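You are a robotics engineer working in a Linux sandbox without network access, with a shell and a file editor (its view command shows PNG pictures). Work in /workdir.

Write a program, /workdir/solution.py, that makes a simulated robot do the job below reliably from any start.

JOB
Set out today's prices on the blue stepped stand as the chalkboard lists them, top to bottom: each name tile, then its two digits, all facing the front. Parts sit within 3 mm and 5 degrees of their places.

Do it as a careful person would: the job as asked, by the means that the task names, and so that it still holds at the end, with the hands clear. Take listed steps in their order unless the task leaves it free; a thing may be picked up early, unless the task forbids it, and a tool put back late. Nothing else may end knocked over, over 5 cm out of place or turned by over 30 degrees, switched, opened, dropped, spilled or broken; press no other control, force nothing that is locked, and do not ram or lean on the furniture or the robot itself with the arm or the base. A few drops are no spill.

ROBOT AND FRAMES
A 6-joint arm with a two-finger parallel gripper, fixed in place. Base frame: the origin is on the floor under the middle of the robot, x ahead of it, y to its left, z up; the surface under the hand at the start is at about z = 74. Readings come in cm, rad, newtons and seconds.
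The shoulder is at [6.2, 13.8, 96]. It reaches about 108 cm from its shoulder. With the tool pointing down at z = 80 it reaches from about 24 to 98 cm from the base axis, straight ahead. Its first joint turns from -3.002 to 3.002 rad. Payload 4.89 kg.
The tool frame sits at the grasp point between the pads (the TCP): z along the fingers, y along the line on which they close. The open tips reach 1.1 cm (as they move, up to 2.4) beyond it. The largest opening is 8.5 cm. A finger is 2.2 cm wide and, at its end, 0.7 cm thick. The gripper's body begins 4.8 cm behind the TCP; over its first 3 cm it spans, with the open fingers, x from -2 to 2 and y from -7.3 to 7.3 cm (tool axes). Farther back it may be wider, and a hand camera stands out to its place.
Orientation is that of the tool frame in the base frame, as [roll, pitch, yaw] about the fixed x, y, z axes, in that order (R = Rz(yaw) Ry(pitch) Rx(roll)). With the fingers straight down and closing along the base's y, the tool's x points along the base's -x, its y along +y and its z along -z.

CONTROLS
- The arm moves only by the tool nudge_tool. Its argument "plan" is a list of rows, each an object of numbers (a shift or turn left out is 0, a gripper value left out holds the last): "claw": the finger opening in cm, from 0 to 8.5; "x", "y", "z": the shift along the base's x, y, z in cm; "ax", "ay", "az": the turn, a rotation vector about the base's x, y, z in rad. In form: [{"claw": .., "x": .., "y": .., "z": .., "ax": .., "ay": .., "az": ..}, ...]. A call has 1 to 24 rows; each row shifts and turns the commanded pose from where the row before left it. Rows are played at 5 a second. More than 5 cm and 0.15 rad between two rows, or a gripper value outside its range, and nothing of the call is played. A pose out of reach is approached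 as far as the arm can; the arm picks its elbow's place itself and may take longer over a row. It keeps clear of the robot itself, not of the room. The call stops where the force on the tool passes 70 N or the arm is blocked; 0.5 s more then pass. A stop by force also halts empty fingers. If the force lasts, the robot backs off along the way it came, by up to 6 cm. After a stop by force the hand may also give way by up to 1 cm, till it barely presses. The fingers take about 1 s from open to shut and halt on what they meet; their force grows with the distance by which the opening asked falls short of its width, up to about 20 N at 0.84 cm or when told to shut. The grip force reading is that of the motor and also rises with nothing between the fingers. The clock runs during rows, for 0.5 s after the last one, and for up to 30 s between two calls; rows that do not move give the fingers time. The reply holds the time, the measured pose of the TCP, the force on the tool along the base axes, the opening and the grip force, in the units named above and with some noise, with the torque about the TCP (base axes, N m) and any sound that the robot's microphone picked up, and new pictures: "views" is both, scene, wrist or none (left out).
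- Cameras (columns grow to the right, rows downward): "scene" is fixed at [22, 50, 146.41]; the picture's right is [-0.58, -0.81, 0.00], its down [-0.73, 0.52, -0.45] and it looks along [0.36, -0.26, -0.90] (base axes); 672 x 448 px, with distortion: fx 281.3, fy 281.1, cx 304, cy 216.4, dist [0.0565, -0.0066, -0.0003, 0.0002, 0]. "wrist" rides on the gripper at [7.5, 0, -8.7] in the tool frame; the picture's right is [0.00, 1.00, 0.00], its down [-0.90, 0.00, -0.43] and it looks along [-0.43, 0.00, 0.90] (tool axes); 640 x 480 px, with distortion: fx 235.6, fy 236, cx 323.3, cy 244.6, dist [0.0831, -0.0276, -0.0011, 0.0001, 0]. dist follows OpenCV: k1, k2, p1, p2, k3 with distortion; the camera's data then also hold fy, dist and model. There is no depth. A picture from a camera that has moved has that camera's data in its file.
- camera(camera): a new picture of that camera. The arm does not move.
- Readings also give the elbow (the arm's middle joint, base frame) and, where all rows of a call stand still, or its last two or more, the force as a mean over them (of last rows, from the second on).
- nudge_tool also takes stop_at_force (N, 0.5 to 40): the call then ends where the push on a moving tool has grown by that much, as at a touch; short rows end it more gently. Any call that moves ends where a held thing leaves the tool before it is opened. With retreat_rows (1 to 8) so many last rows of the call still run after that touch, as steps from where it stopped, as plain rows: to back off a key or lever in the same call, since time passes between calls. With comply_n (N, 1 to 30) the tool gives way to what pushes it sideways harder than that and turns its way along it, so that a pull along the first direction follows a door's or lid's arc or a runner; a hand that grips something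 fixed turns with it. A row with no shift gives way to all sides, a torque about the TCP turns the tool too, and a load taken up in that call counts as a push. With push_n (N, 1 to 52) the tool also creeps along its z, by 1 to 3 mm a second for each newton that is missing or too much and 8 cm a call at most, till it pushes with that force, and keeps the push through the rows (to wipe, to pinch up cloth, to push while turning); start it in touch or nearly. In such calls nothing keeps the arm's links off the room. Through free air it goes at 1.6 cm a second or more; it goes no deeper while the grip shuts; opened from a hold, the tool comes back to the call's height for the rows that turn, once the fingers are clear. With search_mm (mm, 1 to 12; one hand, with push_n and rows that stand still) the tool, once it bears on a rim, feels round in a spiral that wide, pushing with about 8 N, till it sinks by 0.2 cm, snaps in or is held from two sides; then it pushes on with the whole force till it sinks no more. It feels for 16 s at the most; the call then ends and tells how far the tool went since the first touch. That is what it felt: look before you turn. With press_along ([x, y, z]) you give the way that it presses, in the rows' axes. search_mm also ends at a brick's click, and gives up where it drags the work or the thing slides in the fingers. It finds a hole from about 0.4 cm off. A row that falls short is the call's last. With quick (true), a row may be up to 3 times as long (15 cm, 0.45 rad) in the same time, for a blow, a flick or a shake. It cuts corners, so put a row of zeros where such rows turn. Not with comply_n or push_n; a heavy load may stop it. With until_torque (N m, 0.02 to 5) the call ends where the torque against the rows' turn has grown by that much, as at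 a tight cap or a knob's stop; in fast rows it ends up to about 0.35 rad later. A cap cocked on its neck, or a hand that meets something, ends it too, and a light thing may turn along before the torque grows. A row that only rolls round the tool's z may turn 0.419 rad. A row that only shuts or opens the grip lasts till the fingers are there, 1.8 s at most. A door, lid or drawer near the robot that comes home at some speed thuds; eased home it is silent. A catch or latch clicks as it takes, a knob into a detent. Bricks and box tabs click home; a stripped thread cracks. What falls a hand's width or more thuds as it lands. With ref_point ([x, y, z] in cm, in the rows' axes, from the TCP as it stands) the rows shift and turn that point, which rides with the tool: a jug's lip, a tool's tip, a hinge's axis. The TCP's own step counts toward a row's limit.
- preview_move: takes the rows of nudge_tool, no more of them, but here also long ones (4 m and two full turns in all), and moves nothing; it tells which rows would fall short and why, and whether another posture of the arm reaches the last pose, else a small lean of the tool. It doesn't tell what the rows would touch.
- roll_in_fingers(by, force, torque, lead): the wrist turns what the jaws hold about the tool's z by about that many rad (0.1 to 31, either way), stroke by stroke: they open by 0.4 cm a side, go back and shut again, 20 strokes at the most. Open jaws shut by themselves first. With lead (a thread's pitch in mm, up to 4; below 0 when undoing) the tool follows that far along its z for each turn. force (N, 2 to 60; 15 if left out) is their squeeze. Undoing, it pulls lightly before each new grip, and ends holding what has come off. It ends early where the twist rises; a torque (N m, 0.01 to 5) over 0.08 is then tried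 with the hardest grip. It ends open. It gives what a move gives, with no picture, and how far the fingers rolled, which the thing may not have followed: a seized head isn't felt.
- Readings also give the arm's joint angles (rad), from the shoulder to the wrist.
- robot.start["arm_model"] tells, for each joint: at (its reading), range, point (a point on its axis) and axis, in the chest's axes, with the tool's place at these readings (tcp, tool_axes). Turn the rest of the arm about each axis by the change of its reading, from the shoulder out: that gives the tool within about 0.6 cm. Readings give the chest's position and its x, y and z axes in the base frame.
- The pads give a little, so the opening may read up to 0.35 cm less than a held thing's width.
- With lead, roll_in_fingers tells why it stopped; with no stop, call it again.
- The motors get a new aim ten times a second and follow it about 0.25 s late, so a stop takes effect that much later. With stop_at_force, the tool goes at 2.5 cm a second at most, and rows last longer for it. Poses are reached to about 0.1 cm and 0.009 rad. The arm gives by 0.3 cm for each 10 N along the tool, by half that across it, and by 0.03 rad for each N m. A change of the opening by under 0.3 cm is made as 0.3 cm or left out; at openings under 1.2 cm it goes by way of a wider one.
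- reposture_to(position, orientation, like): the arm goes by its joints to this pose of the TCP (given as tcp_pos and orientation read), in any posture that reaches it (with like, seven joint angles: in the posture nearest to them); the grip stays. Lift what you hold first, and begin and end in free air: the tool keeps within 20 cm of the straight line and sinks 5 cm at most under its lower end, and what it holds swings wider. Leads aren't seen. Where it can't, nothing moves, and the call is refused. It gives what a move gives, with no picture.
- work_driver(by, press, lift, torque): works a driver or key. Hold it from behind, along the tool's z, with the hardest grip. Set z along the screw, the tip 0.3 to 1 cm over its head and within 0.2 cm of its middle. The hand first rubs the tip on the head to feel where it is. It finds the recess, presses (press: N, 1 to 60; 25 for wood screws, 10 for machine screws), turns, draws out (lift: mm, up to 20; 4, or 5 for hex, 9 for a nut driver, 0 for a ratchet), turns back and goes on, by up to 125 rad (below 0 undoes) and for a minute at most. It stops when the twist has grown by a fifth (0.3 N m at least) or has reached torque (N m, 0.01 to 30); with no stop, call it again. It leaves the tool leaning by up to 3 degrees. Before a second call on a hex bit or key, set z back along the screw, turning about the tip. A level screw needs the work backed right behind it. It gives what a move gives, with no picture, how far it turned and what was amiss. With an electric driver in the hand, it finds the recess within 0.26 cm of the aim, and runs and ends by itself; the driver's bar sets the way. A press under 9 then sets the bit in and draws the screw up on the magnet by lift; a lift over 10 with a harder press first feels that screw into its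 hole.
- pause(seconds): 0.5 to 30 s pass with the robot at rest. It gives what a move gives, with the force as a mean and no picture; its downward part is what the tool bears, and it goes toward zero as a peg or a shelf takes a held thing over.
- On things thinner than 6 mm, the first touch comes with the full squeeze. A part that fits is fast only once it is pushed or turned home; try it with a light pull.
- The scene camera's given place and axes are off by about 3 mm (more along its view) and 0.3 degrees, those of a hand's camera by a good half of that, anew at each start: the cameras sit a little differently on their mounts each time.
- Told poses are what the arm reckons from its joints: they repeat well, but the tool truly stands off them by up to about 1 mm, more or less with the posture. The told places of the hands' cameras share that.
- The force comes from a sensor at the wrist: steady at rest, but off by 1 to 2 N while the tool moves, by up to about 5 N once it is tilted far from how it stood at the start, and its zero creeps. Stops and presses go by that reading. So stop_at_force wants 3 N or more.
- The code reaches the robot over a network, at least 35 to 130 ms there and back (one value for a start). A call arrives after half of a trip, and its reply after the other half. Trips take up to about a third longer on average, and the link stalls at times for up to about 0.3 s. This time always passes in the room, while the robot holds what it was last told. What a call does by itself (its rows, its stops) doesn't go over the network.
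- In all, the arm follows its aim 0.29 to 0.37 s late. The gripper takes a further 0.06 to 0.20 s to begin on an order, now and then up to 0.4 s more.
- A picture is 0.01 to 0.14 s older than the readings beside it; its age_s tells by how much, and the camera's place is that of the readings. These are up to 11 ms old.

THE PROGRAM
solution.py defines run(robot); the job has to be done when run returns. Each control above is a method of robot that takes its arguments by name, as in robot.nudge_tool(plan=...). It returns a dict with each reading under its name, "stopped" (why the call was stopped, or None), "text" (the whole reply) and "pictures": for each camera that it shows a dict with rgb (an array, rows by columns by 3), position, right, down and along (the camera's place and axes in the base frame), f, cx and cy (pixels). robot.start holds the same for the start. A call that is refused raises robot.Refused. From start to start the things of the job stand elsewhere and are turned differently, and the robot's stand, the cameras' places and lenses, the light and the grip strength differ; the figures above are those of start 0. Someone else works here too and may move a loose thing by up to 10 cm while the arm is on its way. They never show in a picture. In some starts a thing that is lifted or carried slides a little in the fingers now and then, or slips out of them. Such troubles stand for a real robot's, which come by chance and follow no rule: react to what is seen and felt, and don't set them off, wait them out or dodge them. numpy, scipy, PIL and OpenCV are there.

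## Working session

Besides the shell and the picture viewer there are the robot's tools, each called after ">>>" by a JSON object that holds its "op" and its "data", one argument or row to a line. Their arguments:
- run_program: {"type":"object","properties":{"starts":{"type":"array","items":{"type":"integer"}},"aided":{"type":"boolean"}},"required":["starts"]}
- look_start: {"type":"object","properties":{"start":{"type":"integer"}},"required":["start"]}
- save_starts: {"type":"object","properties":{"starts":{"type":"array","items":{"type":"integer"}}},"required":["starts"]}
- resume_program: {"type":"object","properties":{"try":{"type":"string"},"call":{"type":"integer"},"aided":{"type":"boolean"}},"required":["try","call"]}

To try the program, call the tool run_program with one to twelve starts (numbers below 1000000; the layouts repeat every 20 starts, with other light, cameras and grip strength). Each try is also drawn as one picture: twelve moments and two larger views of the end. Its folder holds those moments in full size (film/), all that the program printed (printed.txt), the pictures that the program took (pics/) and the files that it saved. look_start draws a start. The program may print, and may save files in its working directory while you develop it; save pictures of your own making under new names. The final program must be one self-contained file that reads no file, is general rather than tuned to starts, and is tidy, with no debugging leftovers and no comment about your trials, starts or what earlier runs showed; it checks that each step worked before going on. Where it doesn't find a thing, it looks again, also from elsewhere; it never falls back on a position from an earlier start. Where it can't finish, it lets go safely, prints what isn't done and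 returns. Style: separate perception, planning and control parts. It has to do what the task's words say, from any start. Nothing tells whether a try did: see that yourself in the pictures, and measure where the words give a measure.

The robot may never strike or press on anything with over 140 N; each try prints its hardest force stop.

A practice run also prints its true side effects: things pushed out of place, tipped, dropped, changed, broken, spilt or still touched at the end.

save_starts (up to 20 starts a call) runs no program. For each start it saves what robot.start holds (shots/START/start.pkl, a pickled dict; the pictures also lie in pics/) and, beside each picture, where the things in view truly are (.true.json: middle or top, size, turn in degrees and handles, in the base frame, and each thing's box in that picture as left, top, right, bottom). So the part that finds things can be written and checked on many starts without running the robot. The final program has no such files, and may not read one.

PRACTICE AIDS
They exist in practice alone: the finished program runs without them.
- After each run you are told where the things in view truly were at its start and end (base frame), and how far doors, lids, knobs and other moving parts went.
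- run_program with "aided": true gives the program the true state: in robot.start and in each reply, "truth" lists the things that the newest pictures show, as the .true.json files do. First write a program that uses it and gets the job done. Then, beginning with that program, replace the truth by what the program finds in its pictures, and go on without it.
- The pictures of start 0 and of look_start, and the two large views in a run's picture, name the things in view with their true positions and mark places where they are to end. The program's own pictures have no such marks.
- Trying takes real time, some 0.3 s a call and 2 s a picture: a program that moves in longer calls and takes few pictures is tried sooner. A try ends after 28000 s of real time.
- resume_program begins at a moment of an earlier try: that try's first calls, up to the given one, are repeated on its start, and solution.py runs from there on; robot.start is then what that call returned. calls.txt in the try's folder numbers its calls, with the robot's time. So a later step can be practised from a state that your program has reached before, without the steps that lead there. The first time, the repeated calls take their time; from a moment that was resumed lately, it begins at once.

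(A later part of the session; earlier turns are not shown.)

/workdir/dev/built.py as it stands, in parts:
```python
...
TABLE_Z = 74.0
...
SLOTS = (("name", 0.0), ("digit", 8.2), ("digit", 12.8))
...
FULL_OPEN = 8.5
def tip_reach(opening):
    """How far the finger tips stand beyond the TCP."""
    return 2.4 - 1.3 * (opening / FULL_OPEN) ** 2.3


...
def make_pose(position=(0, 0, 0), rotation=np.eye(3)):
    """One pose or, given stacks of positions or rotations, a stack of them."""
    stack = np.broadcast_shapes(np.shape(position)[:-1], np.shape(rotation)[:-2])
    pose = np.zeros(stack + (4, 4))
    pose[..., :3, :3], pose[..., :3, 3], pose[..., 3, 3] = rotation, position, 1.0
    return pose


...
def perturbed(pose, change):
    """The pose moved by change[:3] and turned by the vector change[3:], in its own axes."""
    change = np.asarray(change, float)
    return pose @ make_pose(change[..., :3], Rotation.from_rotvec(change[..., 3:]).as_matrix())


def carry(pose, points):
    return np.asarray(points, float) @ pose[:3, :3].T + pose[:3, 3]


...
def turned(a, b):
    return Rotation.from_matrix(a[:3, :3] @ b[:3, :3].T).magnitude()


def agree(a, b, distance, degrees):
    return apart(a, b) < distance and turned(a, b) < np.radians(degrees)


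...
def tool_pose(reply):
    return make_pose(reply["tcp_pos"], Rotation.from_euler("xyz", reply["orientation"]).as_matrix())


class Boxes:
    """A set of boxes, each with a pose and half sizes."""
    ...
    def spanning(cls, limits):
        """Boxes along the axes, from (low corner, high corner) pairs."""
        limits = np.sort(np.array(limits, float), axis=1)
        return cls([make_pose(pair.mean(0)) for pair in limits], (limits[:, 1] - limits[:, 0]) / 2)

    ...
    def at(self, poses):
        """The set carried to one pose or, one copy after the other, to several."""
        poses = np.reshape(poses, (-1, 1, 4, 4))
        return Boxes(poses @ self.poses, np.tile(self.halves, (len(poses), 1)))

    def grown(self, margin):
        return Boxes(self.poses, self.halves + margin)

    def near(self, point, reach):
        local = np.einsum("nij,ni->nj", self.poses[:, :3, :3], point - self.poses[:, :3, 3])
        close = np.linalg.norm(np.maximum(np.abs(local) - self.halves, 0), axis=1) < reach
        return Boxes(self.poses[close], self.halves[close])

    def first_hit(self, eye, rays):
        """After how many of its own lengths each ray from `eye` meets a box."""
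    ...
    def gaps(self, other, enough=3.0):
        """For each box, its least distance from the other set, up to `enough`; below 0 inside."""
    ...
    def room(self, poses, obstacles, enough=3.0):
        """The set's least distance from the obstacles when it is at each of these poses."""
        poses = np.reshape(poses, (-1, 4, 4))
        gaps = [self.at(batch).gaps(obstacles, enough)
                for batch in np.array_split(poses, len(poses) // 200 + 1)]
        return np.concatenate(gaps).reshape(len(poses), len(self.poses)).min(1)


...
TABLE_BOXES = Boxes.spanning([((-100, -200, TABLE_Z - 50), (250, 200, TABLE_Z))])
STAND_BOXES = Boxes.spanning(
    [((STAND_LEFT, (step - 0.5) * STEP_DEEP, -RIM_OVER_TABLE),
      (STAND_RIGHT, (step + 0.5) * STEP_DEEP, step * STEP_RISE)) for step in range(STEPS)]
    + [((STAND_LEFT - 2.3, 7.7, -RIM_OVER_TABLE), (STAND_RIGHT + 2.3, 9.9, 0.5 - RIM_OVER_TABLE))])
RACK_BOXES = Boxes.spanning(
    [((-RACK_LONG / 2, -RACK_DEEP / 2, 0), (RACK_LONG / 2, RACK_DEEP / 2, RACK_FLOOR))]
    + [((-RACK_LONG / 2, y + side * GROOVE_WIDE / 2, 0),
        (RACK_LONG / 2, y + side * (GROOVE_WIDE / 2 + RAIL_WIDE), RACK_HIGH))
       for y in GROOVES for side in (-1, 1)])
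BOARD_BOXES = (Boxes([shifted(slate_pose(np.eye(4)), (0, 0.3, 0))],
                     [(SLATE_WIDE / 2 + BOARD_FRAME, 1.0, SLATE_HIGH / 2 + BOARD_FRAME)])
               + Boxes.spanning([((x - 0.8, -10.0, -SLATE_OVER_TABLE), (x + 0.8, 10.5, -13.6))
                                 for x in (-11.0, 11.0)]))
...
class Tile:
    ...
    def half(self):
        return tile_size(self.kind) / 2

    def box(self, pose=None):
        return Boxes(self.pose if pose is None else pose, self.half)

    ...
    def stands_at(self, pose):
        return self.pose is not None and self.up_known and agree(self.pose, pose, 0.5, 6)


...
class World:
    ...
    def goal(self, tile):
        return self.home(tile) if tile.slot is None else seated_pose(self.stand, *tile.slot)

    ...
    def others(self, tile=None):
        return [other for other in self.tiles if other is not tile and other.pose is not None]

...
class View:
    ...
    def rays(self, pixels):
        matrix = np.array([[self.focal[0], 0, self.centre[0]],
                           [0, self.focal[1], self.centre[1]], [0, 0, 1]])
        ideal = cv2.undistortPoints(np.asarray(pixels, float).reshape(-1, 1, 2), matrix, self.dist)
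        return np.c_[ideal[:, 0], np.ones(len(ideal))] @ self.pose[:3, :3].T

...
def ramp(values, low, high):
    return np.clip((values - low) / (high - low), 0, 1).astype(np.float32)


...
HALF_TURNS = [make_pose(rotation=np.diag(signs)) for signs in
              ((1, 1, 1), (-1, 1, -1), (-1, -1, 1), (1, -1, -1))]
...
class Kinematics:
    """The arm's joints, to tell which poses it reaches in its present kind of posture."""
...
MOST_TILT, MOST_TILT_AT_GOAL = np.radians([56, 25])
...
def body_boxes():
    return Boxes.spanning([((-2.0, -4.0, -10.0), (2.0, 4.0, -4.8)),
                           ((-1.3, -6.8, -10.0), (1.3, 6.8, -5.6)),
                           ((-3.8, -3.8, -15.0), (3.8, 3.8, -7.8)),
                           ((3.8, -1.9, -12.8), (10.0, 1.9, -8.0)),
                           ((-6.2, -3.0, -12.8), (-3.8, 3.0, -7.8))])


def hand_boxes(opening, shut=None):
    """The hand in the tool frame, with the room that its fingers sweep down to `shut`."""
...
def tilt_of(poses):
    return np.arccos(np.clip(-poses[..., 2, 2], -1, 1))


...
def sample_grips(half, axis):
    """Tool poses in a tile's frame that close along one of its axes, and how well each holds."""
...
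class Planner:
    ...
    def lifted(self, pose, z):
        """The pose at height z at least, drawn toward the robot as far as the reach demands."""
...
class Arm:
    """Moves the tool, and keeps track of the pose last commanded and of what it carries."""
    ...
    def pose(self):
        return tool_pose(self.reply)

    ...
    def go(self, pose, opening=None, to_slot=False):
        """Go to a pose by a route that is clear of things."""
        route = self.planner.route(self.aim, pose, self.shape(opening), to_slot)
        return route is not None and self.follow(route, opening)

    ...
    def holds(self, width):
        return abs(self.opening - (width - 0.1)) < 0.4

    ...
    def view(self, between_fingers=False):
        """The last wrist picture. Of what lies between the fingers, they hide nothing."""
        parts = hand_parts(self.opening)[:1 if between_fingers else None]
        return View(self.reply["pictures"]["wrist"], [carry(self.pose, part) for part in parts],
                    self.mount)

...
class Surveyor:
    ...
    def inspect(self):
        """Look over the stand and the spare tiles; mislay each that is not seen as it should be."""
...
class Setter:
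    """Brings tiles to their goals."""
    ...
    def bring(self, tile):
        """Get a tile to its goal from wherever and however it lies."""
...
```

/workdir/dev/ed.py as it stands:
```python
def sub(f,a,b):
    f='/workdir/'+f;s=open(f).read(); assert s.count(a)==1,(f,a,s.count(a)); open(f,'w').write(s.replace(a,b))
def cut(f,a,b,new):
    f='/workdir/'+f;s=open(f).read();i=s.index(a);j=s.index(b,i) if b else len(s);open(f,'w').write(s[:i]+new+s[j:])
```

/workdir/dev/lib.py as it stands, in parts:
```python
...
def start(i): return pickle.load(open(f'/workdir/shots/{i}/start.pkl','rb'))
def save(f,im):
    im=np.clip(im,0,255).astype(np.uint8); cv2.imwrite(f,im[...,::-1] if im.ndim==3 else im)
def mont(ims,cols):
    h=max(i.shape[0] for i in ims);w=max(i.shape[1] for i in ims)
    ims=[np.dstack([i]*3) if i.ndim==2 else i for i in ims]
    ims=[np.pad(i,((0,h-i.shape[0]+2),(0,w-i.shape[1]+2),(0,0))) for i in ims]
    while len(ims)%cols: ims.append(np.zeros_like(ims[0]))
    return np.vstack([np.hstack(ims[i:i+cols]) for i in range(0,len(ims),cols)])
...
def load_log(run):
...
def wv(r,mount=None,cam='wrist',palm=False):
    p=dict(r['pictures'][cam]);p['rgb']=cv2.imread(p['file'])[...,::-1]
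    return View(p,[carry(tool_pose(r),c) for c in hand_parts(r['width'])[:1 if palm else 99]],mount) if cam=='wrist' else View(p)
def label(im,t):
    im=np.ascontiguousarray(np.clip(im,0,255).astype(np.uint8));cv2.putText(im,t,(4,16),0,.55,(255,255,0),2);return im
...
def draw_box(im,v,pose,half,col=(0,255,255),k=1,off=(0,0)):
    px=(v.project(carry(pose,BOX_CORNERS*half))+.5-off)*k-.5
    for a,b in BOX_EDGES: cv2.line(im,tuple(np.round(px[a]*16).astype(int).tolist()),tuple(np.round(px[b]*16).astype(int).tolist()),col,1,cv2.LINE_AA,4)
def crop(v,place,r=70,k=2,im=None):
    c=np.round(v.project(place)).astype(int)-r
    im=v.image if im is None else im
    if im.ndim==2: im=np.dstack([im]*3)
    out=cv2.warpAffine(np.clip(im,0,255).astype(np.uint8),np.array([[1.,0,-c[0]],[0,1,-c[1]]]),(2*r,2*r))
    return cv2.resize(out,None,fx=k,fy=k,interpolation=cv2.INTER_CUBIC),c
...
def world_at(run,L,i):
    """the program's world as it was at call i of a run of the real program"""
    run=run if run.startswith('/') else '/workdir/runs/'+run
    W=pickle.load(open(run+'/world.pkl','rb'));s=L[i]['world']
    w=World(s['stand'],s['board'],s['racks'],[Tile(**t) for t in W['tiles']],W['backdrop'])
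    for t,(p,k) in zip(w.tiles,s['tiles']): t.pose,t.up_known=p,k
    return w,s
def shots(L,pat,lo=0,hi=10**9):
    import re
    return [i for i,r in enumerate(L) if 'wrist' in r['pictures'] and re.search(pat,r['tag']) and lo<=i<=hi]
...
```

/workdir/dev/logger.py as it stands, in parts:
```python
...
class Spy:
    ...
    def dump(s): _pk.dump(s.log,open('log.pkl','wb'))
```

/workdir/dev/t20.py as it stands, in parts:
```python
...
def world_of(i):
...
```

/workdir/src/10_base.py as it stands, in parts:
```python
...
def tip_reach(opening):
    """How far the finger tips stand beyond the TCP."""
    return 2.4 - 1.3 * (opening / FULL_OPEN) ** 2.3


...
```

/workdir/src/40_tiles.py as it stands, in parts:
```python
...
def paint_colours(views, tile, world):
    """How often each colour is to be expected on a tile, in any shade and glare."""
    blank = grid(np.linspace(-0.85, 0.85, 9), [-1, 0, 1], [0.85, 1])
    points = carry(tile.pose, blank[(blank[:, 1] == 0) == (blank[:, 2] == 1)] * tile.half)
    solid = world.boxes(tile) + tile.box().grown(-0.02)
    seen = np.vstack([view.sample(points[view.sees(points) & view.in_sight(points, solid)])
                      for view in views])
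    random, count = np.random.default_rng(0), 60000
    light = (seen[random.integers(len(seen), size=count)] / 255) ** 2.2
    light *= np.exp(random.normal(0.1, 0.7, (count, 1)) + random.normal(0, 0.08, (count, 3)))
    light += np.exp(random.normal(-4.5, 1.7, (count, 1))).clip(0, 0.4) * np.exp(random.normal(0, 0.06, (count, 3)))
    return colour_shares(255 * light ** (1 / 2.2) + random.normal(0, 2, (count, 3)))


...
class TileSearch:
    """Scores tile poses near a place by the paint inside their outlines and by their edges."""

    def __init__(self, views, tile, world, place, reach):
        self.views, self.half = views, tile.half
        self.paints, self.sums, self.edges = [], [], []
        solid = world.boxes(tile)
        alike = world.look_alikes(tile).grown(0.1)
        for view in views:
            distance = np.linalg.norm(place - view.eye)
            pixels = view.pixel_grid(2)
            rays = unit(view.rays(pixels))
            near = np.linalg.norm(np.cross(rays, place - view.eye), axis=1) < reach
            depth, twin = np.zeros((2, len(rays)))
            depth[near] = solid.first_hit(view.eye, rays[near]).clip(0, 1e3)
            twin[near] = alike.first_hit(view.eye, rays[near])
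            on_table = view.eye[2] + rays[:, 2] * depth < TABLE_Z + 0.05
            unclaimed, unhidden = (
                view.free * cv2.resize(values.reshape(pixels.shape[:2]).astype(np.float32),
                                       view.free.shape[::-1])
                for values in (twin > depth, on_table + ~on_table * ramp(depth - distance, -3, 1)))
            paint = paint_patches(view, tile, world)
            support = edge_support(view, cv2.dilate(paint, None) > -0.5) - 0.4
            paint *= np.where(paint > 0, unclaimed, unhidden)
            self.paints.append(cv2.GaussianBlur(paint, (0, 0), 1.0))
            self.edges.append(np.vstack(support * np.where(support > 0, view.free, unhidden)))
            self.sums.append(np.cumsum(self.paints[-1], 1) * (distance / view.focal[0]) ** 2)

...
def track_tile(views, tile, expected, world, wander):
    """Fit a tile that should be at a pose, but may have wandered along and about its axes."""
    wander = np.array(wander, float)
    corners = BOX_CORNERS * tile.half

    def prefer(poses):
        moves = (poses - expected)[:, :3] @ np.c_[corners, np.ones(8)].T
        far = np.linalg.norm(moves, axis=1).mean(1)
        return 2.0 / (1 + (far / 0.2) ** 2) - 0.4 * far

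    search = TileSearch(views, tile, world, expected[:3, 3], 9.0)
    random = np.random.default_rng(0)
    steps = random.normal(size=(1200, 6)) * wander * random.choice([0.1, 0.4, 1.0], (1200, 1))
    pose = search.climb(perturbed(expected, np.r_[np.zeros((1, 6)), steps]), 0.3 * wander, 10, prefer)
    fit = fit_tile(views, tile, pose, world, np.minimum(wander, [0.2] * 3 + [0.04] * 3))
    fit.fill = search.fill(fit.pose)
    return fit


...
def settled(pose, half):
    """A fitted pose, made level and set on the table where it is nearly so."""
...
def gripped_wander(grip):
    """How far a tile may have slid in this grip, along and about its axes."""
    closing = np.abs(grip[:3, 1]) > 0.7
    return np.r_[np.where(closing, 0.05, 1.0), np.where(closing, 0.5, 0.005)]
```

```bash
cd /workdir/dev && python -c "import mujoco;print(mujoco.__version__)"; cat t20.py | head -30; cat > t30.py <<'E'
from lib import *
for run,i,k in (('011_start2',218,0),('011_start11',231,4)):
    L=load_log(run)
    j=[n for n in shots(L,'.',i+2)][0]
    w,s=world_at(run,L,j);t=w.tiles[k];print(run,j,t.pose.round(2))
    P=Planner(Kinematics(start(int(run[9:]))),w)
    things=w.things(t).near(t.pose[:3,3],25.)
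    for axis in (1,2):
        width=2*t.half[axis];g,m=sample_grips(t.half,axis);tools=t.pose@g
        f=tilt_of(tools)<MOST_TILT;print(axis,len(g),f.sum())
        if f.any():
            for play in (1.8,.9,.5):
                r=hand_boxes(width+play,width).room(tools[f],TABLE_BOXES);r2=hand_boxes(width+play,width).room(tools[f],things,.8)
                print(play,'table',r.max(),'things',r2.max(),'both',np.minimum(r,r2).max())
    ims=[crop(wv(L[n],s['mount']),t.pose[:3,3],110,2)[0] for n in shots(L,'examine',i-6,i+1)]
    save(f'm{k}.png',mont(ims,3))
save('m.png',np.vstack([cv2.imread(f'm{k}.png')[...,::-1] for k in (0,4)]))
E
python t30.py
```

```text
3.10.0
from lib import *
LAY=pickle.load(open('dev/layouts.pkl','rb'))
def world_of(i):
    l=LAY[i];w=World(stand=l['stand'],board=l['board'])
    if w.board is None or i==16: w.board=l['stand']@upright(33,31,12.85,0)
    for k in('name','digit'):
        T=[t for t in l['T'] if 'rack' not in t['name'] and kind_of(t)==k]
        p=l['racks'][k][1]
        if np.linalg.norm(p[:2,3]-np.mean([t['centre'] for t in T],0)[:2])>10:
            c=np.mean([t['centre'] for t in T],0);p=upright(c[0],c[1],74,np.radians(T[0]['yaw']))
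        if p[:3,0]@w.stand[:3,0]<0: p=p@HALF_TURNS[2]
        w.racks[k]=p
        w.tiles+=[Tile(k,q,None,shifted(p,q)) for q in rack_places(k)]
    return w,Planner(Kinematics(start(i)),w)
if __name__=='__main__':
  for i in range(20):
    w,P=world_of(i);t0=time.time();msg=[]
    free={k:[t for t in w.tiles if t.kind==k] for k in('name','digit')}
    rnd=np.random.default_rng(i);at=P.kinematics.rest_tool;lens=[]
    for n in range(15):
        step,col=4-n//3,n%3;k=SLOTS[col][0]
        t=free[k].pop(rnd.integers(len(free[k])));goal=seated_pose(w.stand,step,col)
        t.slot=(step,col);m=P.direct_move(t)
        if m is None: msg.append(f'{n} nomove');continue
        g=t.pose@m.grip;h=shifted(g,(0,0,-HOVER))
        r=P.route(at,h,hand_boxes(3.4))
        if r is None: msg.append(f'{n} noroute1')
        t.pose=None
        s=P.lifted(g,82.2+6.1);over=raised(goal@m.grip,OVER)
        r2=P.route(s,over,hand_boxes(1.4)+t.box(np.linalg.inv(m.grip)),True)
011_start2 221 [[-0.81 -0.18  0.55 30.4 ]
 [ 0.58 -0.27  0.77 57.16]
 [ 0.01  0.94  0.33 75.53]
 [ 0.    0.    0.    1.  ]]
1 15136 0
2 11980 3258
1.8 table 0.07612016204392447 things 0.8 both 0.07612016204392447
0.9 table 0.22367149848638235 things 0.8 both 0.22367149848638235
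0.5 table 0.28924987023858506 things 0.8 both 0.28924987023858506
011_start11 234 [[-0.54 -0.26  0.8  41.56]
 [ 0.84 -0.16  0.52 44.34]
 [-0.01  0.95  0.3  76.15]
 [ 0.    0.    0.    1.  ]]
1 15136 0
2 11980 3258
1.8 table 0.8175775964237957 things -1.1764092899960659 both -1.1764092899960659
0.9 table 0.953039327645115 things -1.0493823210434339 both -1.0493823210434339
0.5 table 1.01324454152126 things -1.0103095087831198 both -1.0103095087831198
```

View /workdir/dev/m.png

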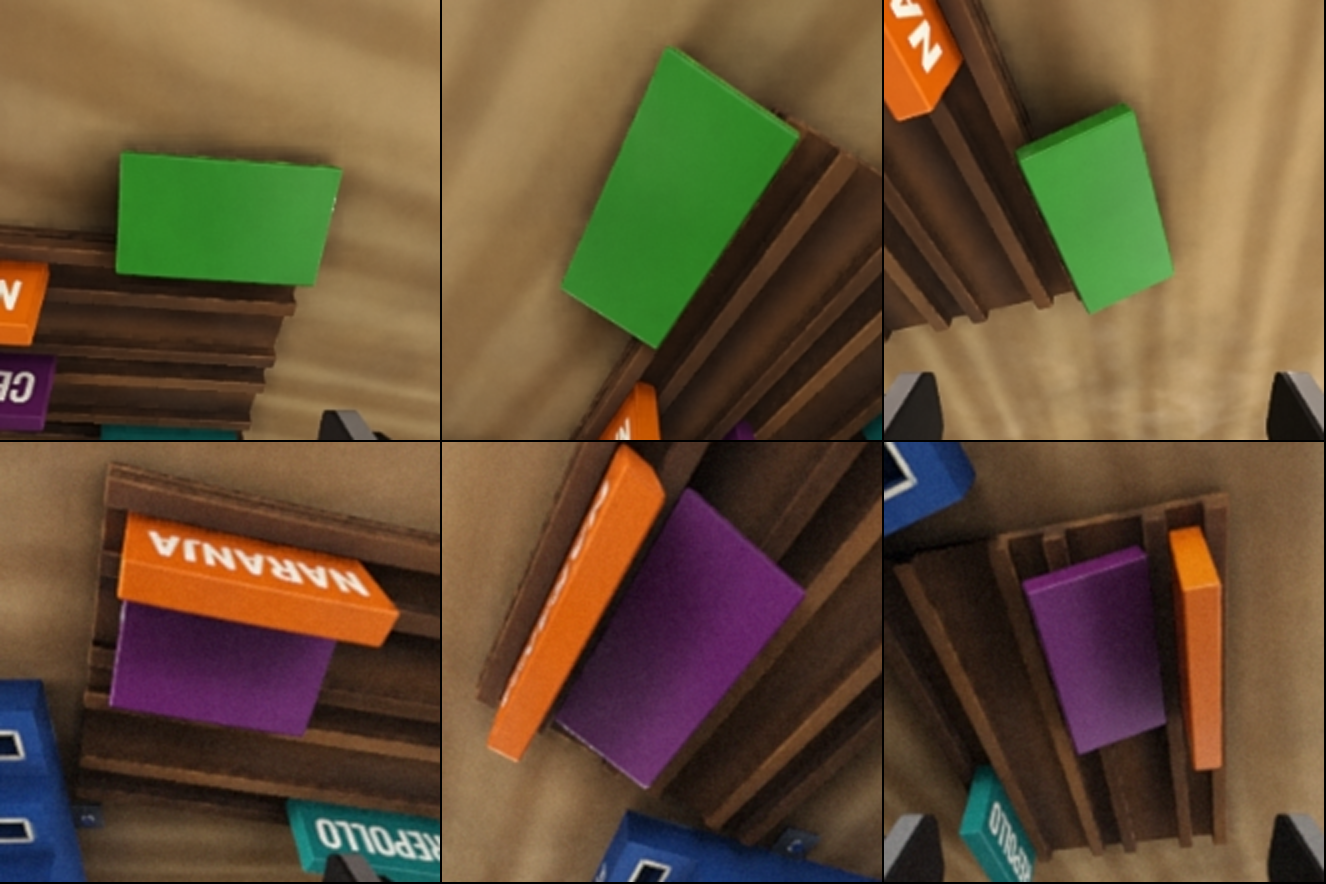

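```bash
cd /workdir/dev && cat > sim.py <<'E'
"""my own rough physics stand-in, for testing planner + control logic with ideal perception"""
import os,sys;os.chdir('/workdir');sys.path.insert(0,'/workdir/dev')
from t20 import *
import mujoco
def q(p): x=Rotation.from_matrix(p[:3,:3]).as_quat();return np.r_[x[3],x[:3]]
def S(v): return ' '.join(f'{x:.6f}' for x in np.ravel(v))
def geoms(B,extra=''): return ''.join(f'<geom type="box" pos="{S(p[:3,3]/100)}" quat="{S(q(p))}" size="{S(h/100)}" {extra}/>' for p,h in zip(B.poses,B.halves))
def stand_boxes():
    L=[];c=.16
    for s in range(5):
        y,z=s*4.4,s*2.2;w=.7+c
        L+=[((-6.3,y-2.2,-3),(18.7,y+2.2,z-1.4)),((-6.3,y-2.2,z-1.4),(18.7,y-w,z)),((-6.3,y+w,z-1.4),(18.7,y+2.2,z))]
        L+=[((a,y-w,z-1.4),(b,y+w,z)) for a,b in((-6.3,-5-c),(5+c,6.4-c),(10+c,11-c),(14.6+c,18.7))]
    return Boxes.spanning(L)
class Sim:
    Refused=KeyError
    def __init__(s,i,w,rnd):
        s.w,s.rnd=w,rnd;st=start(i);s.aim=tool_pose(st);s.claw=8.5;s.t=0;s.slip=None;s.maxf=0;s.held=None;s.calls=0;s.log=[]
        mu=rnd.uniform(.35,.7)
        x=f'<mujoco><option timestep="0.003" integrator="implicitfast" cone="elliptic" impratio="5"/><default><geom friction="{mu} .005 .0001" solref="0.007 {rnd.uniform(.4,1)}" density="650"/></default><worldbody><geom type="plane" size="5 5 1" pos="0 0 .74"/>'
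        x+=geoms(stand_boxes().at(w.stand),'rgba="0 .2 .8 1"')+geoms(BOARD_BOXES.at(w.board))
        for k,p in w.racks.items(): x+=geoms(RACK_BOXES.at(p),'rgba=".4 .25 .1 1"')
        for n,t in enumerate(w.tiles): x+=f'<body name="t{n}" pos="{S(t.pose[:3,3]/100)}" quat="{S(q(t.pose))}"><freejoint/><geom name="t{n}" type="box" size="{S(t.half/100)}"/></body>'
        hx='contype="2" conaffinity="1" group="1"'
        x+=f'<body name="m" mocap="true" pos="{S(s.aim[:3,3]/100)}" quat="{S(q(s.aim))}"/><body name="hand" gravcomp="1" pos="{S(s.aim[:3,3]/100)}" quat="{S(q(s.aim))}"><freejoint/><inertial pos="0 0 0" mass="2" diaginertia=".02 .02 .02"/>'+geoms(body_boxes().grown(-.3),hx)
        for k,side in enumerate((-1,1)):
            x+=f'<body name="f{k}" gravcomp="1"><joint name="y{k}" type="slide" axis="0 {side} 0" range="0 .0425" damping="120" armature=".5"/><joint name="z{k}" type="slide" axis="0 0 1" damping="100" armature=".5"/>'
            x+=geoms(Boxes.spanning([((-1.1,0,-3.8),(1.1,side*.72,0))]),hx+f' name="pad{k}" priority="1" condim="4" friction=".7 .004 .0001"')
            x+=geoms(Boxes.spanning([((-1.8,side*.2,-6.4),(1.8,side*1.4,-4)),((-1.2,side*.2,-5.9),(1.2,side*3.1,-4.7))]),hx)+'</body>'
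        x+='</body></worldbody><equality><weld body1="m" body2="hand" solref="0.025 1" solimp=".95 .95 .001"/><joint joint1="y0" joint2="y1" solref=".007 1"/></equality><actuator>'
        x+=''.join(f'<position joint="y{k}" kp="4800" forcerange="-20 20"/><position joint="z{k}" kp="20000"/>' for k in(0,1))+'</actuator></mujoco>'
        s.m=mujoco.MjModel.from_xml_string(x);s.d=mujoco.MjData(s.m)
        s.pads=[s.m.geom(f'pad{k}').id for k in(0,1)];s.hb=[s.m.body(n).id for n in('hand','f0','f1')]
        for k in(0,1): s.d.joint(f'y{k}').qpos=.0425;s.d.joint(f'z{k}').qpos=.011
        s.step(s.aim,.3);s.start={**st,**s.reply(None)}
    def body(s,n): b=s.d.body(n);return make_pose(b.xpos*100,b.xmat.reshape(3,3))
    def true(s,t): return s.body(f't{s.w.tiles.index(t)}')
    @property
    def width(s): return 200*float(s.d.joint('y0').qpos[0])
    def force(s):
        mujoco.mj_rnePostConstraint(s.m,s.d);F=np.zeros(3);f=np.zeros(6)
        g=s.d.contact.geom;on=np.isin(s.m.geom_bodyid[g],s.hb)
        for n in np.flatnonzero(on.any(1)):
            mujoco.mj_contactForce(s.m,s.d,n,f);F+=(f[:3]@s.d.contact.frame[n].reshape(3,3))*(1 if on[n,1] else -1)
        return F
    def step(s,to,T,limit=None):
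        a=s.aim;n=max(1,int(round(T/.012)));rv=Rotation.from_matrix(to[:3,:3]@a[:3,:3].T).as_rotvec()
        R=Rotation.from_rotvec(rv*(np.arange(1,n+1)/n)[:,None])*Rotation.from_matrix(a[:3,:3]);Q=np.roll(R.as_quat(),1,1)
        for k in range(n):
            p=a[:3,3]+(to[:3,3]-a[:3,3])*(k+1)/n;s.d.mocap_pos[0]=p/100;s.d.mocap_quat[0]=Q[k]
            wd=s.width;c=np.clip(s.claw-(.84 if s.claw==0 else 0),wd-1,wd+1);s.d.ctrl[:]=[c/200,tip_reach(max(wd,0))/100]*2
            mujoco.mj_step(s.m,s.d,4);s.t+=.012
            if limit and k%2==0:
                F=np.linalg.norm(s.force()-s.F0);s.maxf=max(s.maxf,F)
                if F>limit: s.aim=s.body('hand');return False
        s.aim=to;return True
    def reply(s,why):
        p=s.body('hand');return dict(tcp_pos=p[:3,3],orientation=Rotation.from_matrix(p[:3,:3]).as_euler('xyz'),width=s.width,stopped=why,wrist_force=s.force(),clock=s.t)
    def nudge_tool(s,plan,stop_at_force=None,push_n=None,**kw):
        s.calls+=1;why=None;s.F0=s.force()
        if push_n: return s.reply(None)
        had=s.claw==0 and s.width>.8
        for r in plan:
            v=np.array([r.get(k,0) for k in('x','y','z','ax','ay','az')],float);assert np.linalg.norm(v[:3])<=5 and np.linalg.norm(v[3:])<=.15
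            T=max(.2,np.linalg.norm(v[:3])/2.5 if stop_at_force else 0)
            if 'claw' in r:
                s.claw=r['claw'];had=False
                if not v.any(): T=1.
            if s.slip is not None and had and np.linalg.norm(v[:3])>0:
                s.slip-=1
                if s.slip<0: s.slip=None;s.m.geom_friction[s.pads,:2]=(1e-3,1e-5);s.slipping=True
            if not s.step(make_pose(s.aim[:3,3]+v[:3],Rotation.from_rotvec(v[3:]).as_matrix()@s.aim[:3,:3]),T,stop_at_force or 70): why='force';break
            if had and s.width<.5: why='left';break
        s.step(s.aim,.3)
        if getattr(s,'slipping',0):
            s.step(s.aim,1.5);s.slipping=False;s.m.geom_friction[s.pads,:2]=(.7,.004);why='left'
        return s.reply(why)
class Ideal(Surveyor):
    def seen(s,t,k=1): return perturbed(s.arm.robot.true(t),s.arm.robot.rnd.normal(size=6)*k*np.repeat([.03,.006],3))
    def confirm(s,t,views):
        p=s.seen(t,.5)
        if agree(p,t.pose,.7,12): t.pose=settled(p,t.half);return True
        return False
    def check_grip(s,t,m):
        p=s.seen(t,.3)
        if s.arm.holds(m.width): m.grip=np.linalg.inv(p)@s.arm.pose;s.arm.load=t.box(np.linalg.inv(m.grip));return True
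        return False
    def check_stand(s): return s.world.stand
    def find_again(s,t):
        R=s.arm.robot;s.arm.go(s.arm.planner.lifted(s.arm.aim,100),FULL_OPEN);R.step(R.aim,1.)
        t.pose=settled(s.seen(t),t.half);s.read_tile(t,[])
        for o in s.world.others(t):
            if not agree(o.pose,R.true(o),.3,5): o.pose=settled(s.seen(o),o.half);R.log.append('moved-other')
        R.log.append('found '+where(s.world,t));return True
    def read_tile(s,t,v):
        p=s.arm.robot.true(t);t.up_known=p[2,1]<.8
        t.pose=min((t.pose@h for h in HALF_TURNS),key=lambda a:turned(a,p))
Arm.look=lambda s:None
def where(w,t):
    p=t.pose;d={'stand':t.box().gaps(STAND_BOXES.at(w.stand))[0],**{k:t.box().gaps(RACK_BOXES.at(r))[0] for k,r in w.racks.items()}}
    k=min(d,key=d.get);k=k if d[k]<.3 else 'table';f=w.stand if k in('stand','table') else w.racks[k];l=np.linalg.inv(f)@p
    return f'{k} {l[:3,3].round(1).tolist()} up{p[2,:3].round(2).tolist()}'
def setup(seed,names=.6):
    rnd=np.random.default_rng(seed);w,P=world_of(seed%20)
    pick={'name':[1,5,0,4,3],'digit':list(np.array([3,8,0,9,7,6,5,1,10,4])+6)}
    if seed%2: pick={'name':list(rnd.permutation(6)[:5]),'digit':list(rnd.permutation(12)[:10]+6)}
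    order=[]
    for n in range(15):
        t=w.tiles[pick[SLOTS[n%3][0]].pop(0)];t.slot=(4-n//3,n%3);order.append(t)
    n=3*rnd.integers(5)+(0 if rnd.random()<names else rnd.integers(1,3))
    for t in order[:n]: t.pose=w.goal(t)
    R=Sim(seed%20,w,rnd);arm=Arm(R,P);sv=Ideal(arm,w);se=Setter(arm,P,sv,w)
    nm=P.next_move
    def logged(t):
        m=nm(t);R.log.append('X' if m is None else type(m).__name__[0]+('' if not isinstance(m,Move) else f'{m.width:.1f}'+('D' if m.spot is None else ''))+('' if t is order[n] else '*'));return m
    P.next_move=logged
    return R,w,P,arm,sv,se,order[n]
def trial(seed):
    R,w,P,arm,sv,se,t=setup(seed);t0=time.time()
    R.slip=int(R.rnd.choice([2,3,R.rnd.integers(4,26)],p=[.1,.2,.7]))
    before=[o for o in w.tiles if o.pose is not None and o.stands_at(w.goal(o))]
    try:
        se.bring(t)
        for o in before: se.bring(o)
    except Exception as e:
        import traceback;R.log.append('CRASH '+traceback.format_exc()[-300:])
    ok=agree(R.true(t),w.goal(t),.35,5);rest=all(agree(R.true(o),w.goal(o),.35 if o.slot else 4,5 if o.slot else 25) for o in before)
    return seed,t.kind,ok,rest,R.log,round(R.t),round(R.maxf),round(time.time()-t0)
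if __name__=='__main__':
    from multiprocessing import Pool
    a=sys.argv[1:];seeds=range(int(a[0]),int(a[1])) if len(a)==2 and a[0]!='s' else map(int,a[1:])
    res=list(Pool(2).imap(trial,seeds));pickle.dump(res,open('dev/simres.pkl','wb'))
    for r in res:
        if not(r[2] and r[3]) or len(res)<12: print(r[0],r[1],r[2],r[3],' '.join(r[4])[:330],*r[5:])
    print(len(res),'drops',sum(any('found' in l for l in r[4]) for r in res),'ok',sum(r[2] and r[3] for r in res),'maxf>20',[r[0] for r in res if r[6]>20],'moves',np.bincount([sum(not l.startswith(('found','moved')) for l in r[4]) for r in res]))
E
cd /workdir && OMP_NUM_THREADS=1 timeout 500 python dev/sim.py 0 10
```

```text
0 name True True M1.4D found name [6.5, -6.2, 3.5] up[0.01, -0.38, 0.93] M1.4D CRASH          ^^^^^^^^^^^^^^^^^^^^^^^^^^^^^^^^^^^^^^^^^^^^^^^^^^^^^^^^^^^^
  File "/workdir/dev/built.py", line 174, in spanning
    limits = np.sort(np.array(limits, float), axis=1)
                     ~~~~~~~~^^^^^^^^^^^^^^^
TypeError: float() argument must be a s 30 137 1
1 digit False True M1.4D CRASH          ^^^^^^^^^^^^^^^^^^^^^^^^^^^^^^^^^^^^^^^^^^^^^^^^^^^^^^^^^^^^
  File "/workdir/dev/built.py", line 174, in spanning
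    limits = np.sort(np.array(limits, float), axis=1)
                     ~~~~~~~~^^^^^^^^^^^^^^^
TypeError: float() argument must be a string or a real number, not 'complex'
 13 1 1
2 name False True M1.4D CRASH          ^^^^^^^^^^^^^^^^^^^^^^^^^^^^^^^^^^^^^^^^^^^^^^^^^^^^^^^^^^^^
  File "/workdir/dev/built.py", line 174, in spanning
    limits = np.sort(np.array(limits, float), axis=1)
                     ~~~~~~~~^^^^^^^^^^^^^^^
TypeError: float() argument must be a string or a real number, not 'complex'
 14 3 1
3 name False True M1.4D CRASH          ^^^^^^^^^^^^^^^^^^^^^^^^^^^^^^^^^^^^^^^^^^^^^^^^^^^^^^^^^^^^
  File "/workdir/dev/built.py", line 174, in spanning
    limits = np.sort(np.array(limits, float), axis=1)
                     ~~~~~~~~^^^^^^^^^^^^^^^
TypeError: float() argument must be a string or a real number, not 'complex'
 14 2 1
4 name True True M1.4D 19 6 1
5 name False True M1.4D CRASH          ^^^^^^^^^^^^^^^^^^^^^^^^^^^^^^^^^^^^^^^^^^^^^^^^^^^^^^^^^^^^
  File "/workdir/dev/built.py", line 174, in spanning
    limits = np.sort(np.array(limits, float), axis=1)
                     ~~~~~~~~^^^^^^^^^^^^^^^
TypeError: float() argument must be a string or a real number, not 'complex'
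 13 1 0
6 name True True M1.4D CRASH          ^^^^^^^^^^^^^^^^^^^^^^^^^^^^^^^^^^^^^^^^^^^^^^^^^^^^^^^^^^^^
  File "/workdir/dev/built.py", line 174, in spanning
    limits = np.sort(np.array(limits, float), axis=1)
                     ~~~~~~~~^^^^^^^^^^^^^^^
TypeError: float() argument must be a string or a real number, not 'complex'
 14 2 1
7 name False True M1.4D CRASH          ^^^^^^^^^^^^^^^^^^^^^^^^^^^^^^^^^^^^^^^^^^^^^^^^^^^^^^^^^^^^
  File "/workdir/dev/built.py", line 174, in spanning
    limits = np.sort(np.array(limits, float), axis=1)
                     ~~~~~~~~^^^^^^^^^^^^^^^
TypeError: float() argument must be a string or a real number, not 'complex'
 14 2 1
8 digit True True M1.4D CRASH          ^^^^^^^^^^^^^^^^^^^^^^^^^^^^^^^^^^^^^^^^^^^^^^^^^^^^^^^^^^^^
  File "/workdir/dev/built.py", line 174, in spanning
    limits = np.sort(np.array(limits, float), axis=1)
                     ~~~~~~~~^^^^^^^^^^^^^^^
TypeError: float() argument must be a string or a real number, not 'complex'
 16 5 1
9 name True True M1.4D CRASH          ^^^^^^^^^^^^^^^^^^^^^^^^^^^^^^^^^^^^^^^^^^^^^^^^^^^^^^^^^^^^
  File "/workdir/dev/built.py", line 174, in spanning
    limits = np.sort(np.array(limits, float), axis=1)
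                     ~~~~~~~~^^^^^^^^^^^^^^^
TypeError: float() argument must be a string or a real number, not 'complex'
 14 1 1
10 drops 1 ok 5 maxf>20 [0] moves [0 1 8 1]
```

```bash
cd /workdir/dev && python - <<'E'
from ed import *
sub('src/10_base.py',"(opening / FULL_OPEN) ** 2.3","(max(opening, 0) / FULL_OPEN) ** 2.3")
E
cd /workdir && OMP_NUM_THREADS=1 timeout 550 python dev/sim.py 0 100
```

```text
3 name False True M1.4D found stand [0.0, 1.1, 2.1] up[-0.0, -0.75, 0.66] X 16 2 1
5 name False True M1.4D found stand [-0.0, 1.1, 2.0] up[0.01, -0.64, 0.77] X 14 1 1
16 name False True M1.4D found stand [-0.0, -1.6, 0.7] up[0.0, 1.0, -0.0] X 16 2 1
23 name False True M1.4D found name [-6.0, 9.6, 2.0] up[-0.0, -0.88, -0.47] X 14 2 1
73 digit False True M1.4D moved-other found digit [-11.6, 4.4, 2.6] up[-0.01, -0.85, 0.52] M3.6 M1.4D found table [21.0, -14.0, -0.2] up[-0.0, -0.0, 1.0] M1.4D found table [21.0, -14.0, -0.2] up[-0.0, 0.0, 1.0] M1.4D found table [21.0, -14.0, -0.2] up[0.0, 0.0, 1.0] M1.4D found table [21.0, -14.0, -0.2] up[-0.0, -0.0, 1.0] M1.4D found table [21.0,  44 6 13
75 name False True M1.4D found stand [0.0, 1.1, 2.1] up[-0.01, -0.72, 0.69] X 17 7 1
100 drops 74 ok 94 maxf>20 [0] moves [ 0 40 49  4  6  0  0  0  0  0  0  0  1]
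```

```bash
cd /workdir/dev && python - <<'E'
from ed import *
sub('dev/sim.py',"if had and s.width<.5: why='left';break","""if had and s.width<.5: why='left';break""")
sub('dev/sim.py',"s.slipping=True\n","""s.slipping=True;s.kick=s.rnd.choice([.3,1,2])
""")
sub('dev/sim.py',"            mujoco.mj_step(s.m,s.d,4);s.t+=.012\n","""            mujoco.mj_step(s.m,s.d,4);s.t+=.012
            if getattr(s,'kick',0) and wd<1.1:
                n_=min(range(18),key=lambda j:np.linalg.norm(s.d.body(f't{j}').xpos*100-p+(0,0,5)));s.d.qvel[6*n_:6*n_+6]+=s.kick*s.rnd.normal(size=6)*[.04,.04,0,2,2,2];s.kick=0
""")
sub('dev/sim.py',"if __name__=='__main__':","""def debug(seed):
    f=Sim.nudge_tool
    def g(s,**k):
        r=f(s,**k);import inspect;print('/'.join(x.function for x in inspect.stack(0)[2:6][::-1]),len(k['plan']),r['stopped'],r['tcp_pos'].round(1),round(r['width'],2),r['wrist_force'].round(1),round(s.maxf));return r
    Sim.nudge_tool=g;r0=Planner.route
    def r1(s,*a):
        r=r0(s,*a)
        if r is None: print('NO ROUTE',ps(a[0]),ps(a[1]))
        return r
    Planner.route=r1;print(trial(seed))
if __name__=='__main__' and sys.argv[1]=='d': debug(int(sys.argv[2]))
elif __name__=='__main__':""")
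E
cd /workdir && sed 's/s.kick=s.rnd.choice(\[.3,1,2\])/s.kick=0/' dev/sim.py > dev/sim0.py && python dev/sim0.py d 73 | tail -22 | head -12 | cut -c1-200;  python dev/sim0.py d 0 | tail -16 | cut -c1-200; rm dev/sim0.py
```

```text
set_down/release/let_go/set_fingers 1 None [ 40.3 -34.8  76.9] 4.5 [0. 0. 0.] 6
set_down/release/let_go/follow 4 None [ 37.3 -31.1  80.5] 4.5 [0. 0. 0.] 6
NO ROUTE (37.25,-31.07,80.48,-50.0) (41.21,-35.80,86.10,-140.3)
NO ROUTE (37.25,-31.07,80.48,-50.0) (37.25,-31.07,100.00,-50.0)
NO ROUTE (37.25,-31.07,80.48,-50.0) (41.21,-35.77,86.10,-140.7)
NO ROUTE (37.25,-31.07,80.48,-50.0) (37.25,-31.07,100.00,-50.0)
NO ROUTE (37.25,-31.07,80.48,-50.0) (41.19,-35.77,86.10,-140.0)
NO ROUTE (37.25,-31.07,80.48,-50.0) (37.25,-31.07,100.00,-50.0)
NO ROUTE (37.25,-31.07,80.48,-50.0) (41.15,-35.83,86.10,-140.2)
NO ROUTE (37.25,-31.07,80.48,-50.0) (37.25,-31.07,100.00,-50.0)
NO ROUTE (37.25,-31.07,80.48,-50.0) (41.16,-35.77,86.10,-140.2)
NO ROUTE (37.25,-31.07,80.48,-50.0) (37.25,-31.07,100.00,-50.0)
trial/bring/take/follow 8 None [43.9 60.9 80.7] 3.4 [0. 0. 0.] 0
trial/bring/take/set_fingers 1 None [43.9 60.9 80.7] 1.03 [-39.3 -28.4  33.9] 59
trial/bring/take/follow 4 force [43.9 60.9 82. ] 0.46 [-11.4  -8.4 108.6] 137
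trial/bring/set_down/follow 1 force [43.9 60.9 82.4] 0.18 [-7.2 -5.2 49. ] 137
bring/find_again/go/follow 4 None [43.9 60.9 99.9] 8.5 [0. 0. 0.] 137
bring/take/go/follow 24 None [46.8 63.1 88. ] 3.4 [0. 0. 0.] 137
bring/take/go/follow 4 None [47.3 63.4 86. ] 3.4 [0. 0. 0.] 137
bring/take/home_in/follow 3 None [46.5 62.8 83.2] 3.4 [0. 0. 0.] 137
trial/bring/take/follow 8 None [45.6 62.1 80.5] 3.4 [0. 0. 0.] 137
trial/bring/take/set_fingers 1 None [45.6 62.1 80.5] 1.39 [-3.7 -2.7  1.9] 137
trial/bring/take/follow 4 None [45.6 62.1 88.4] 1.38 [ 0.   0.  -0.5] 137
set_down/try_to_set/go/follow 13 None [45.  39.6 85.4] 1.38 [ 0.   0.  -0.5] 137
try_to_set/lower/home_in/follow 2 left [45.  39.6 83.6] -0.15 [0. 0. 0.] 137
trial/bring/set_down/follow 1 None [45.  39.6 86.6] -0.15 [0. 0. 0.] 137
bring/find_again/go/follow 3 None [ 45.   39.6 100. ] 8.5 [0. 0. 0.] 137
(0, 'name', np.True_, True, ['M1.4D', 'found name [6.5, -6.2, 3.5] up[0.01, -0.38, 0.93]', 'M1.4D', 'found stand [-0.1, 0.0, 1.4] up[-0.0, -0.0, 1.0]'], 32, 137, 1)
```

```bash
cd /workdir/dev && cat > t31.py <<'E'
from lib import *
ims=[]
for run,idx in (('011_start13',(56,62,65,71,74,81)),('011_start3',(116,118,186,188,349,81))):
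    L=load_log(run)
    for i in idx:
        i=min(shots(L,'check_grip'),key=lambda j:abs(j-i))
        w,s=world_at(run,L,i);t=w.tiles[s['cur']];v=wv(L[i],s['mount'],palm=True);tool=tool_pose(L[i])
        f=track_tile([v],t,tool@np.linalg.inv(s['grip']),w,gripped_wander(s['grip']))
        im,c=crop(v,carry(tool,(0,0,2.5)),65,3);im=np.ascontiguousarray(im)
        draw_box(im,v,tool@np.linalg.inv(s['grip']),t.half,(255,0,0),3,c);draw_box(im,v,f.pose,t.half,(0,255,0),3,c)
        ims.append(label(im,f'{i} {f.share:.2f} {f.fill:.2f}'))
save('m.png',mont(ims,4))
E
python t31.py && echo ok
```

```text
ok
```

View /workdir/dev/m.png

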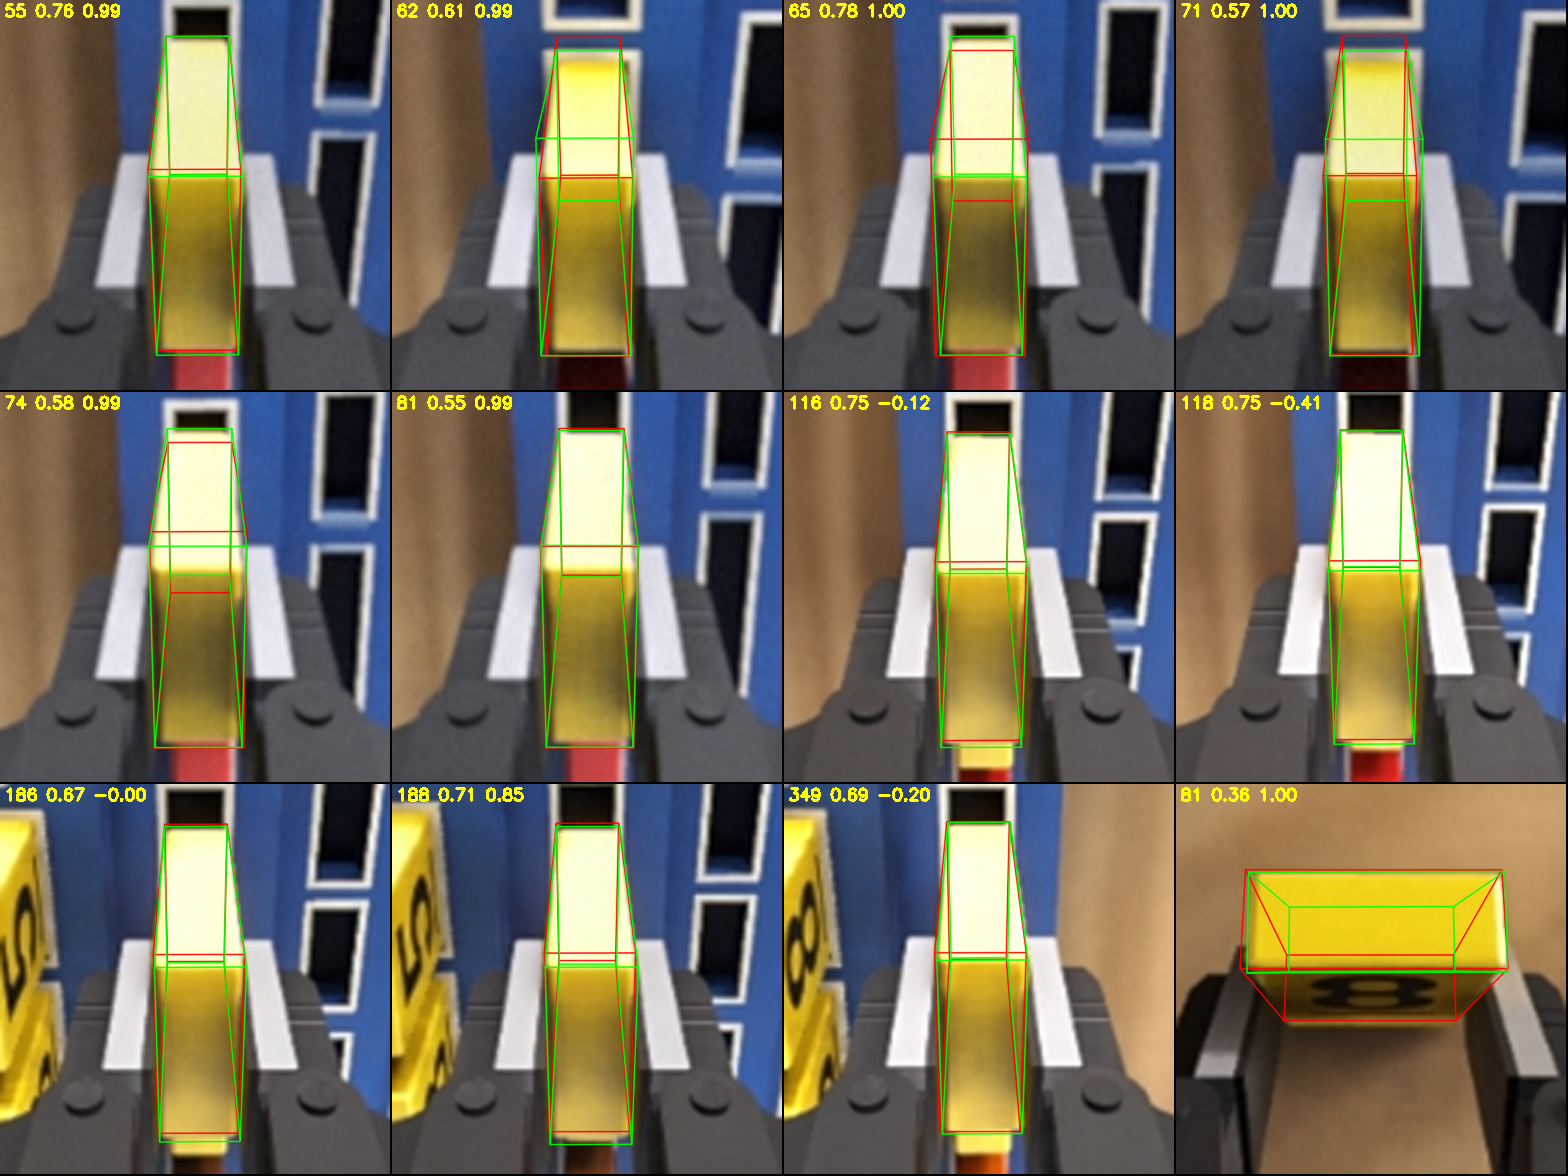

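```bash
cd /workdir/dev && cat > t32.py <<'E'
from lib import *
from multiprocessing import Pool
import built
def job(run):
    L=load_log(run);out=[]
    w0,s0=world_at(run,L,shots(L,'confirm|take')[0])
    G=[wv(L[i],s0['mount']) for i in shots(L,'read_rack')]
    paints=[paint_colours(G[:3] if t.kind=='name' else G[-3:],t,w0) for t in w0.tiles]
    for i in shots(L,'check_grip'):
        w,s=world_at(run,L,i)
        for t,p in zip(w.tiles,paints): t.paint=p
        t=w.tiles[s['cur']];v=wv(L[i],s['mount'],palm=True);tool=tool_pose(L[i])
        if abs(L[i]['width']-1.3)>.3 or abs(s['grip'][2,2])<.9: continue
        e=tool@np.linalg.inv(s['grip']);seated='lower' in L[i-1]['tag']
        f=track_tile([v],t,e,w,gripped_wander(s['grip']))
        d=np.linalg.inv(e)@f.pose
        out.append((run,i,t.kind,seated,f.share,f.fill,f.good,d[0,3]*10,d[2,3]*10,np.degrees(Rotation.from_matrix(d[:3,:3]).as_rotvec()[1])))
    return out
if __name__=='__main__':
    runs=sorted(os.path.basename(r) for r in glob.glob('/workdir/runs/01[01]_*'))
    R=sum(Pool(2).map(job,runs),[]);pickle.dump(R,open('t32.pkl','wb'))
    for k in('name','digit'):
        for se in(False,True):
            A=np.array([r[4:] for r in R if r[2]==k and r[3]==se],float)
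            print(k,'seated' if se else 'free',len(A),'share',np.percentile(A[:,0],[0,10,50]).round(2),'fill',np.percentile(A[:,1],[0,10,50]).round(2),'bad',int((A[:,2]==0).sum()),'|dx|',np.percentile(abs(A[:,3]),[50,90,100]).round(1),'|rot|',np.percentile(abs(A[:,5]),[50,90,100]).round(1))
    print([(r[0][4:],r[1],round(r[4],2)) for r in R if not r[3] and r[4]<.62])
E
export OMP_NUM_THREADS=1; python t32.py; python - <<'E'
from ed import *
sub('src/40_tiles.py',"""    light += np.exp(random.normal(-4.5, 1.7, (count, 1))).clip(0, 0.4) * np.exp(random.normal(0, 0.06, (count, 3)))
""","""    glare = np.exp(random.normal(-4.5, 1.8, (count, 1))).clip(0, 0.85)
    light += glare * np.exp(random.normal(0, 0.06, (count, 3)))
""")
sub('src/40_tiles.py',"def __init__(self, views, tile, world, place, reach):","def __init__(self, views, tile, world, place, reach, expected=Boxes()):")
sub('src/40_tiles.py',"""            depth, twin = np.zeros((2, len(rays)))
""","""            depth, twin, own = np.zeros((3, len(rays)))
""")
sub('src/40_tiles.py',"""            on_table = view.eye[2] + rays[:, 2] * depth < TABLE_Z + 0.05
""","""            own[near] = expected.first_hit(view.eye, rays[near])
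            on_table = view.eye[2] + rays[:, 2] * depth < TABLE_Z + 0.05
            behind = np.where(np.isfinite(own), own < depth, ramp(depth - distance, -3, 1))
""")
sub('src/40_tiles.py',"(twin > depth, on_table + ~on_table * ramp(depth - distance, -3, 1))","(twin > depth, np.maximum(on_table, behind))")
sub('src/40_tiles.py',"search = TileSearch(views, tile, world, expected[:3, 3], 9.0)","search = TileSearch(views, tile, world, expected[:3, 3], 9.0, tile.box(expected).grown(0.15))")
E
python t32.py
```

```text
name free 49 share [0.58 0.7  0.78] fill [0.41 0.65 0.96] bad 0 |dx| [0.3 1.  1.5] |rot| [0.5 0.8 1.1]
name seated 43 share [0.53 0.58 0.65] fill [0.56 0.7  0.97] bad 0 |dx| [0.4 1.  2.5] |rot| [0.4 1.  2.7]
digit free 110 share [0.51 0.67 0.76] fill [-0.41  0.88  0.99] bad 5 |dx| [0.4 1.  1.8] |rot| [ 1.   1.5 10. ]
digit seated 91 share [0.52 0.62 0.71] fill [0.77 0.9  0.95] bad 0 |dx| [0.6 2.2 3.2] |rot| [ 0.8  4.7 10. ]
[('start6', 195, 0.58), ('start6', 269, 0.6), ('start13', 74, 0.58), ('start13', 81, 0.55), ('start13', 90, 0.6), ('start13', 96, 0.6), ('start13', 357, 0.58), ('start3', 235, 0.51)]
name free 49 share [0.58 0.7  0.78] fill [0.4  0.65 0.96] bad 0 |dx| [0.3 1.  1.3] |rot| [0.5 0.8 1.1]
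name seated 43 share [0.48 0.57 0.65] fill [0.55 0.67 0.96] bad 0 |dx| [0.5 0.9 1.2] |rot| [0.3 0.6 1. ]
digit free 110 share [0.55 0.69 0.76] fill [-0.08  0.93  1.  ] bad 1 |dx| [0.4 1.1 3.3] |rot| [ 1.   1.5 10. ]
digit seated 91 share [0.61 0.64 0.75] fill [0.83 0.94 0.99] bad 0 |dx| [0.2 0.7 3.2] |rot| [0.4 1.2 9.9]
[('start6', 195, 0.58), ('start6', 269, 0.6), ('start13', 81, 0.56), ('start13', 357, 0.58), ('start13', 398, 0.6), ('start3', 235, 0.55)]
```

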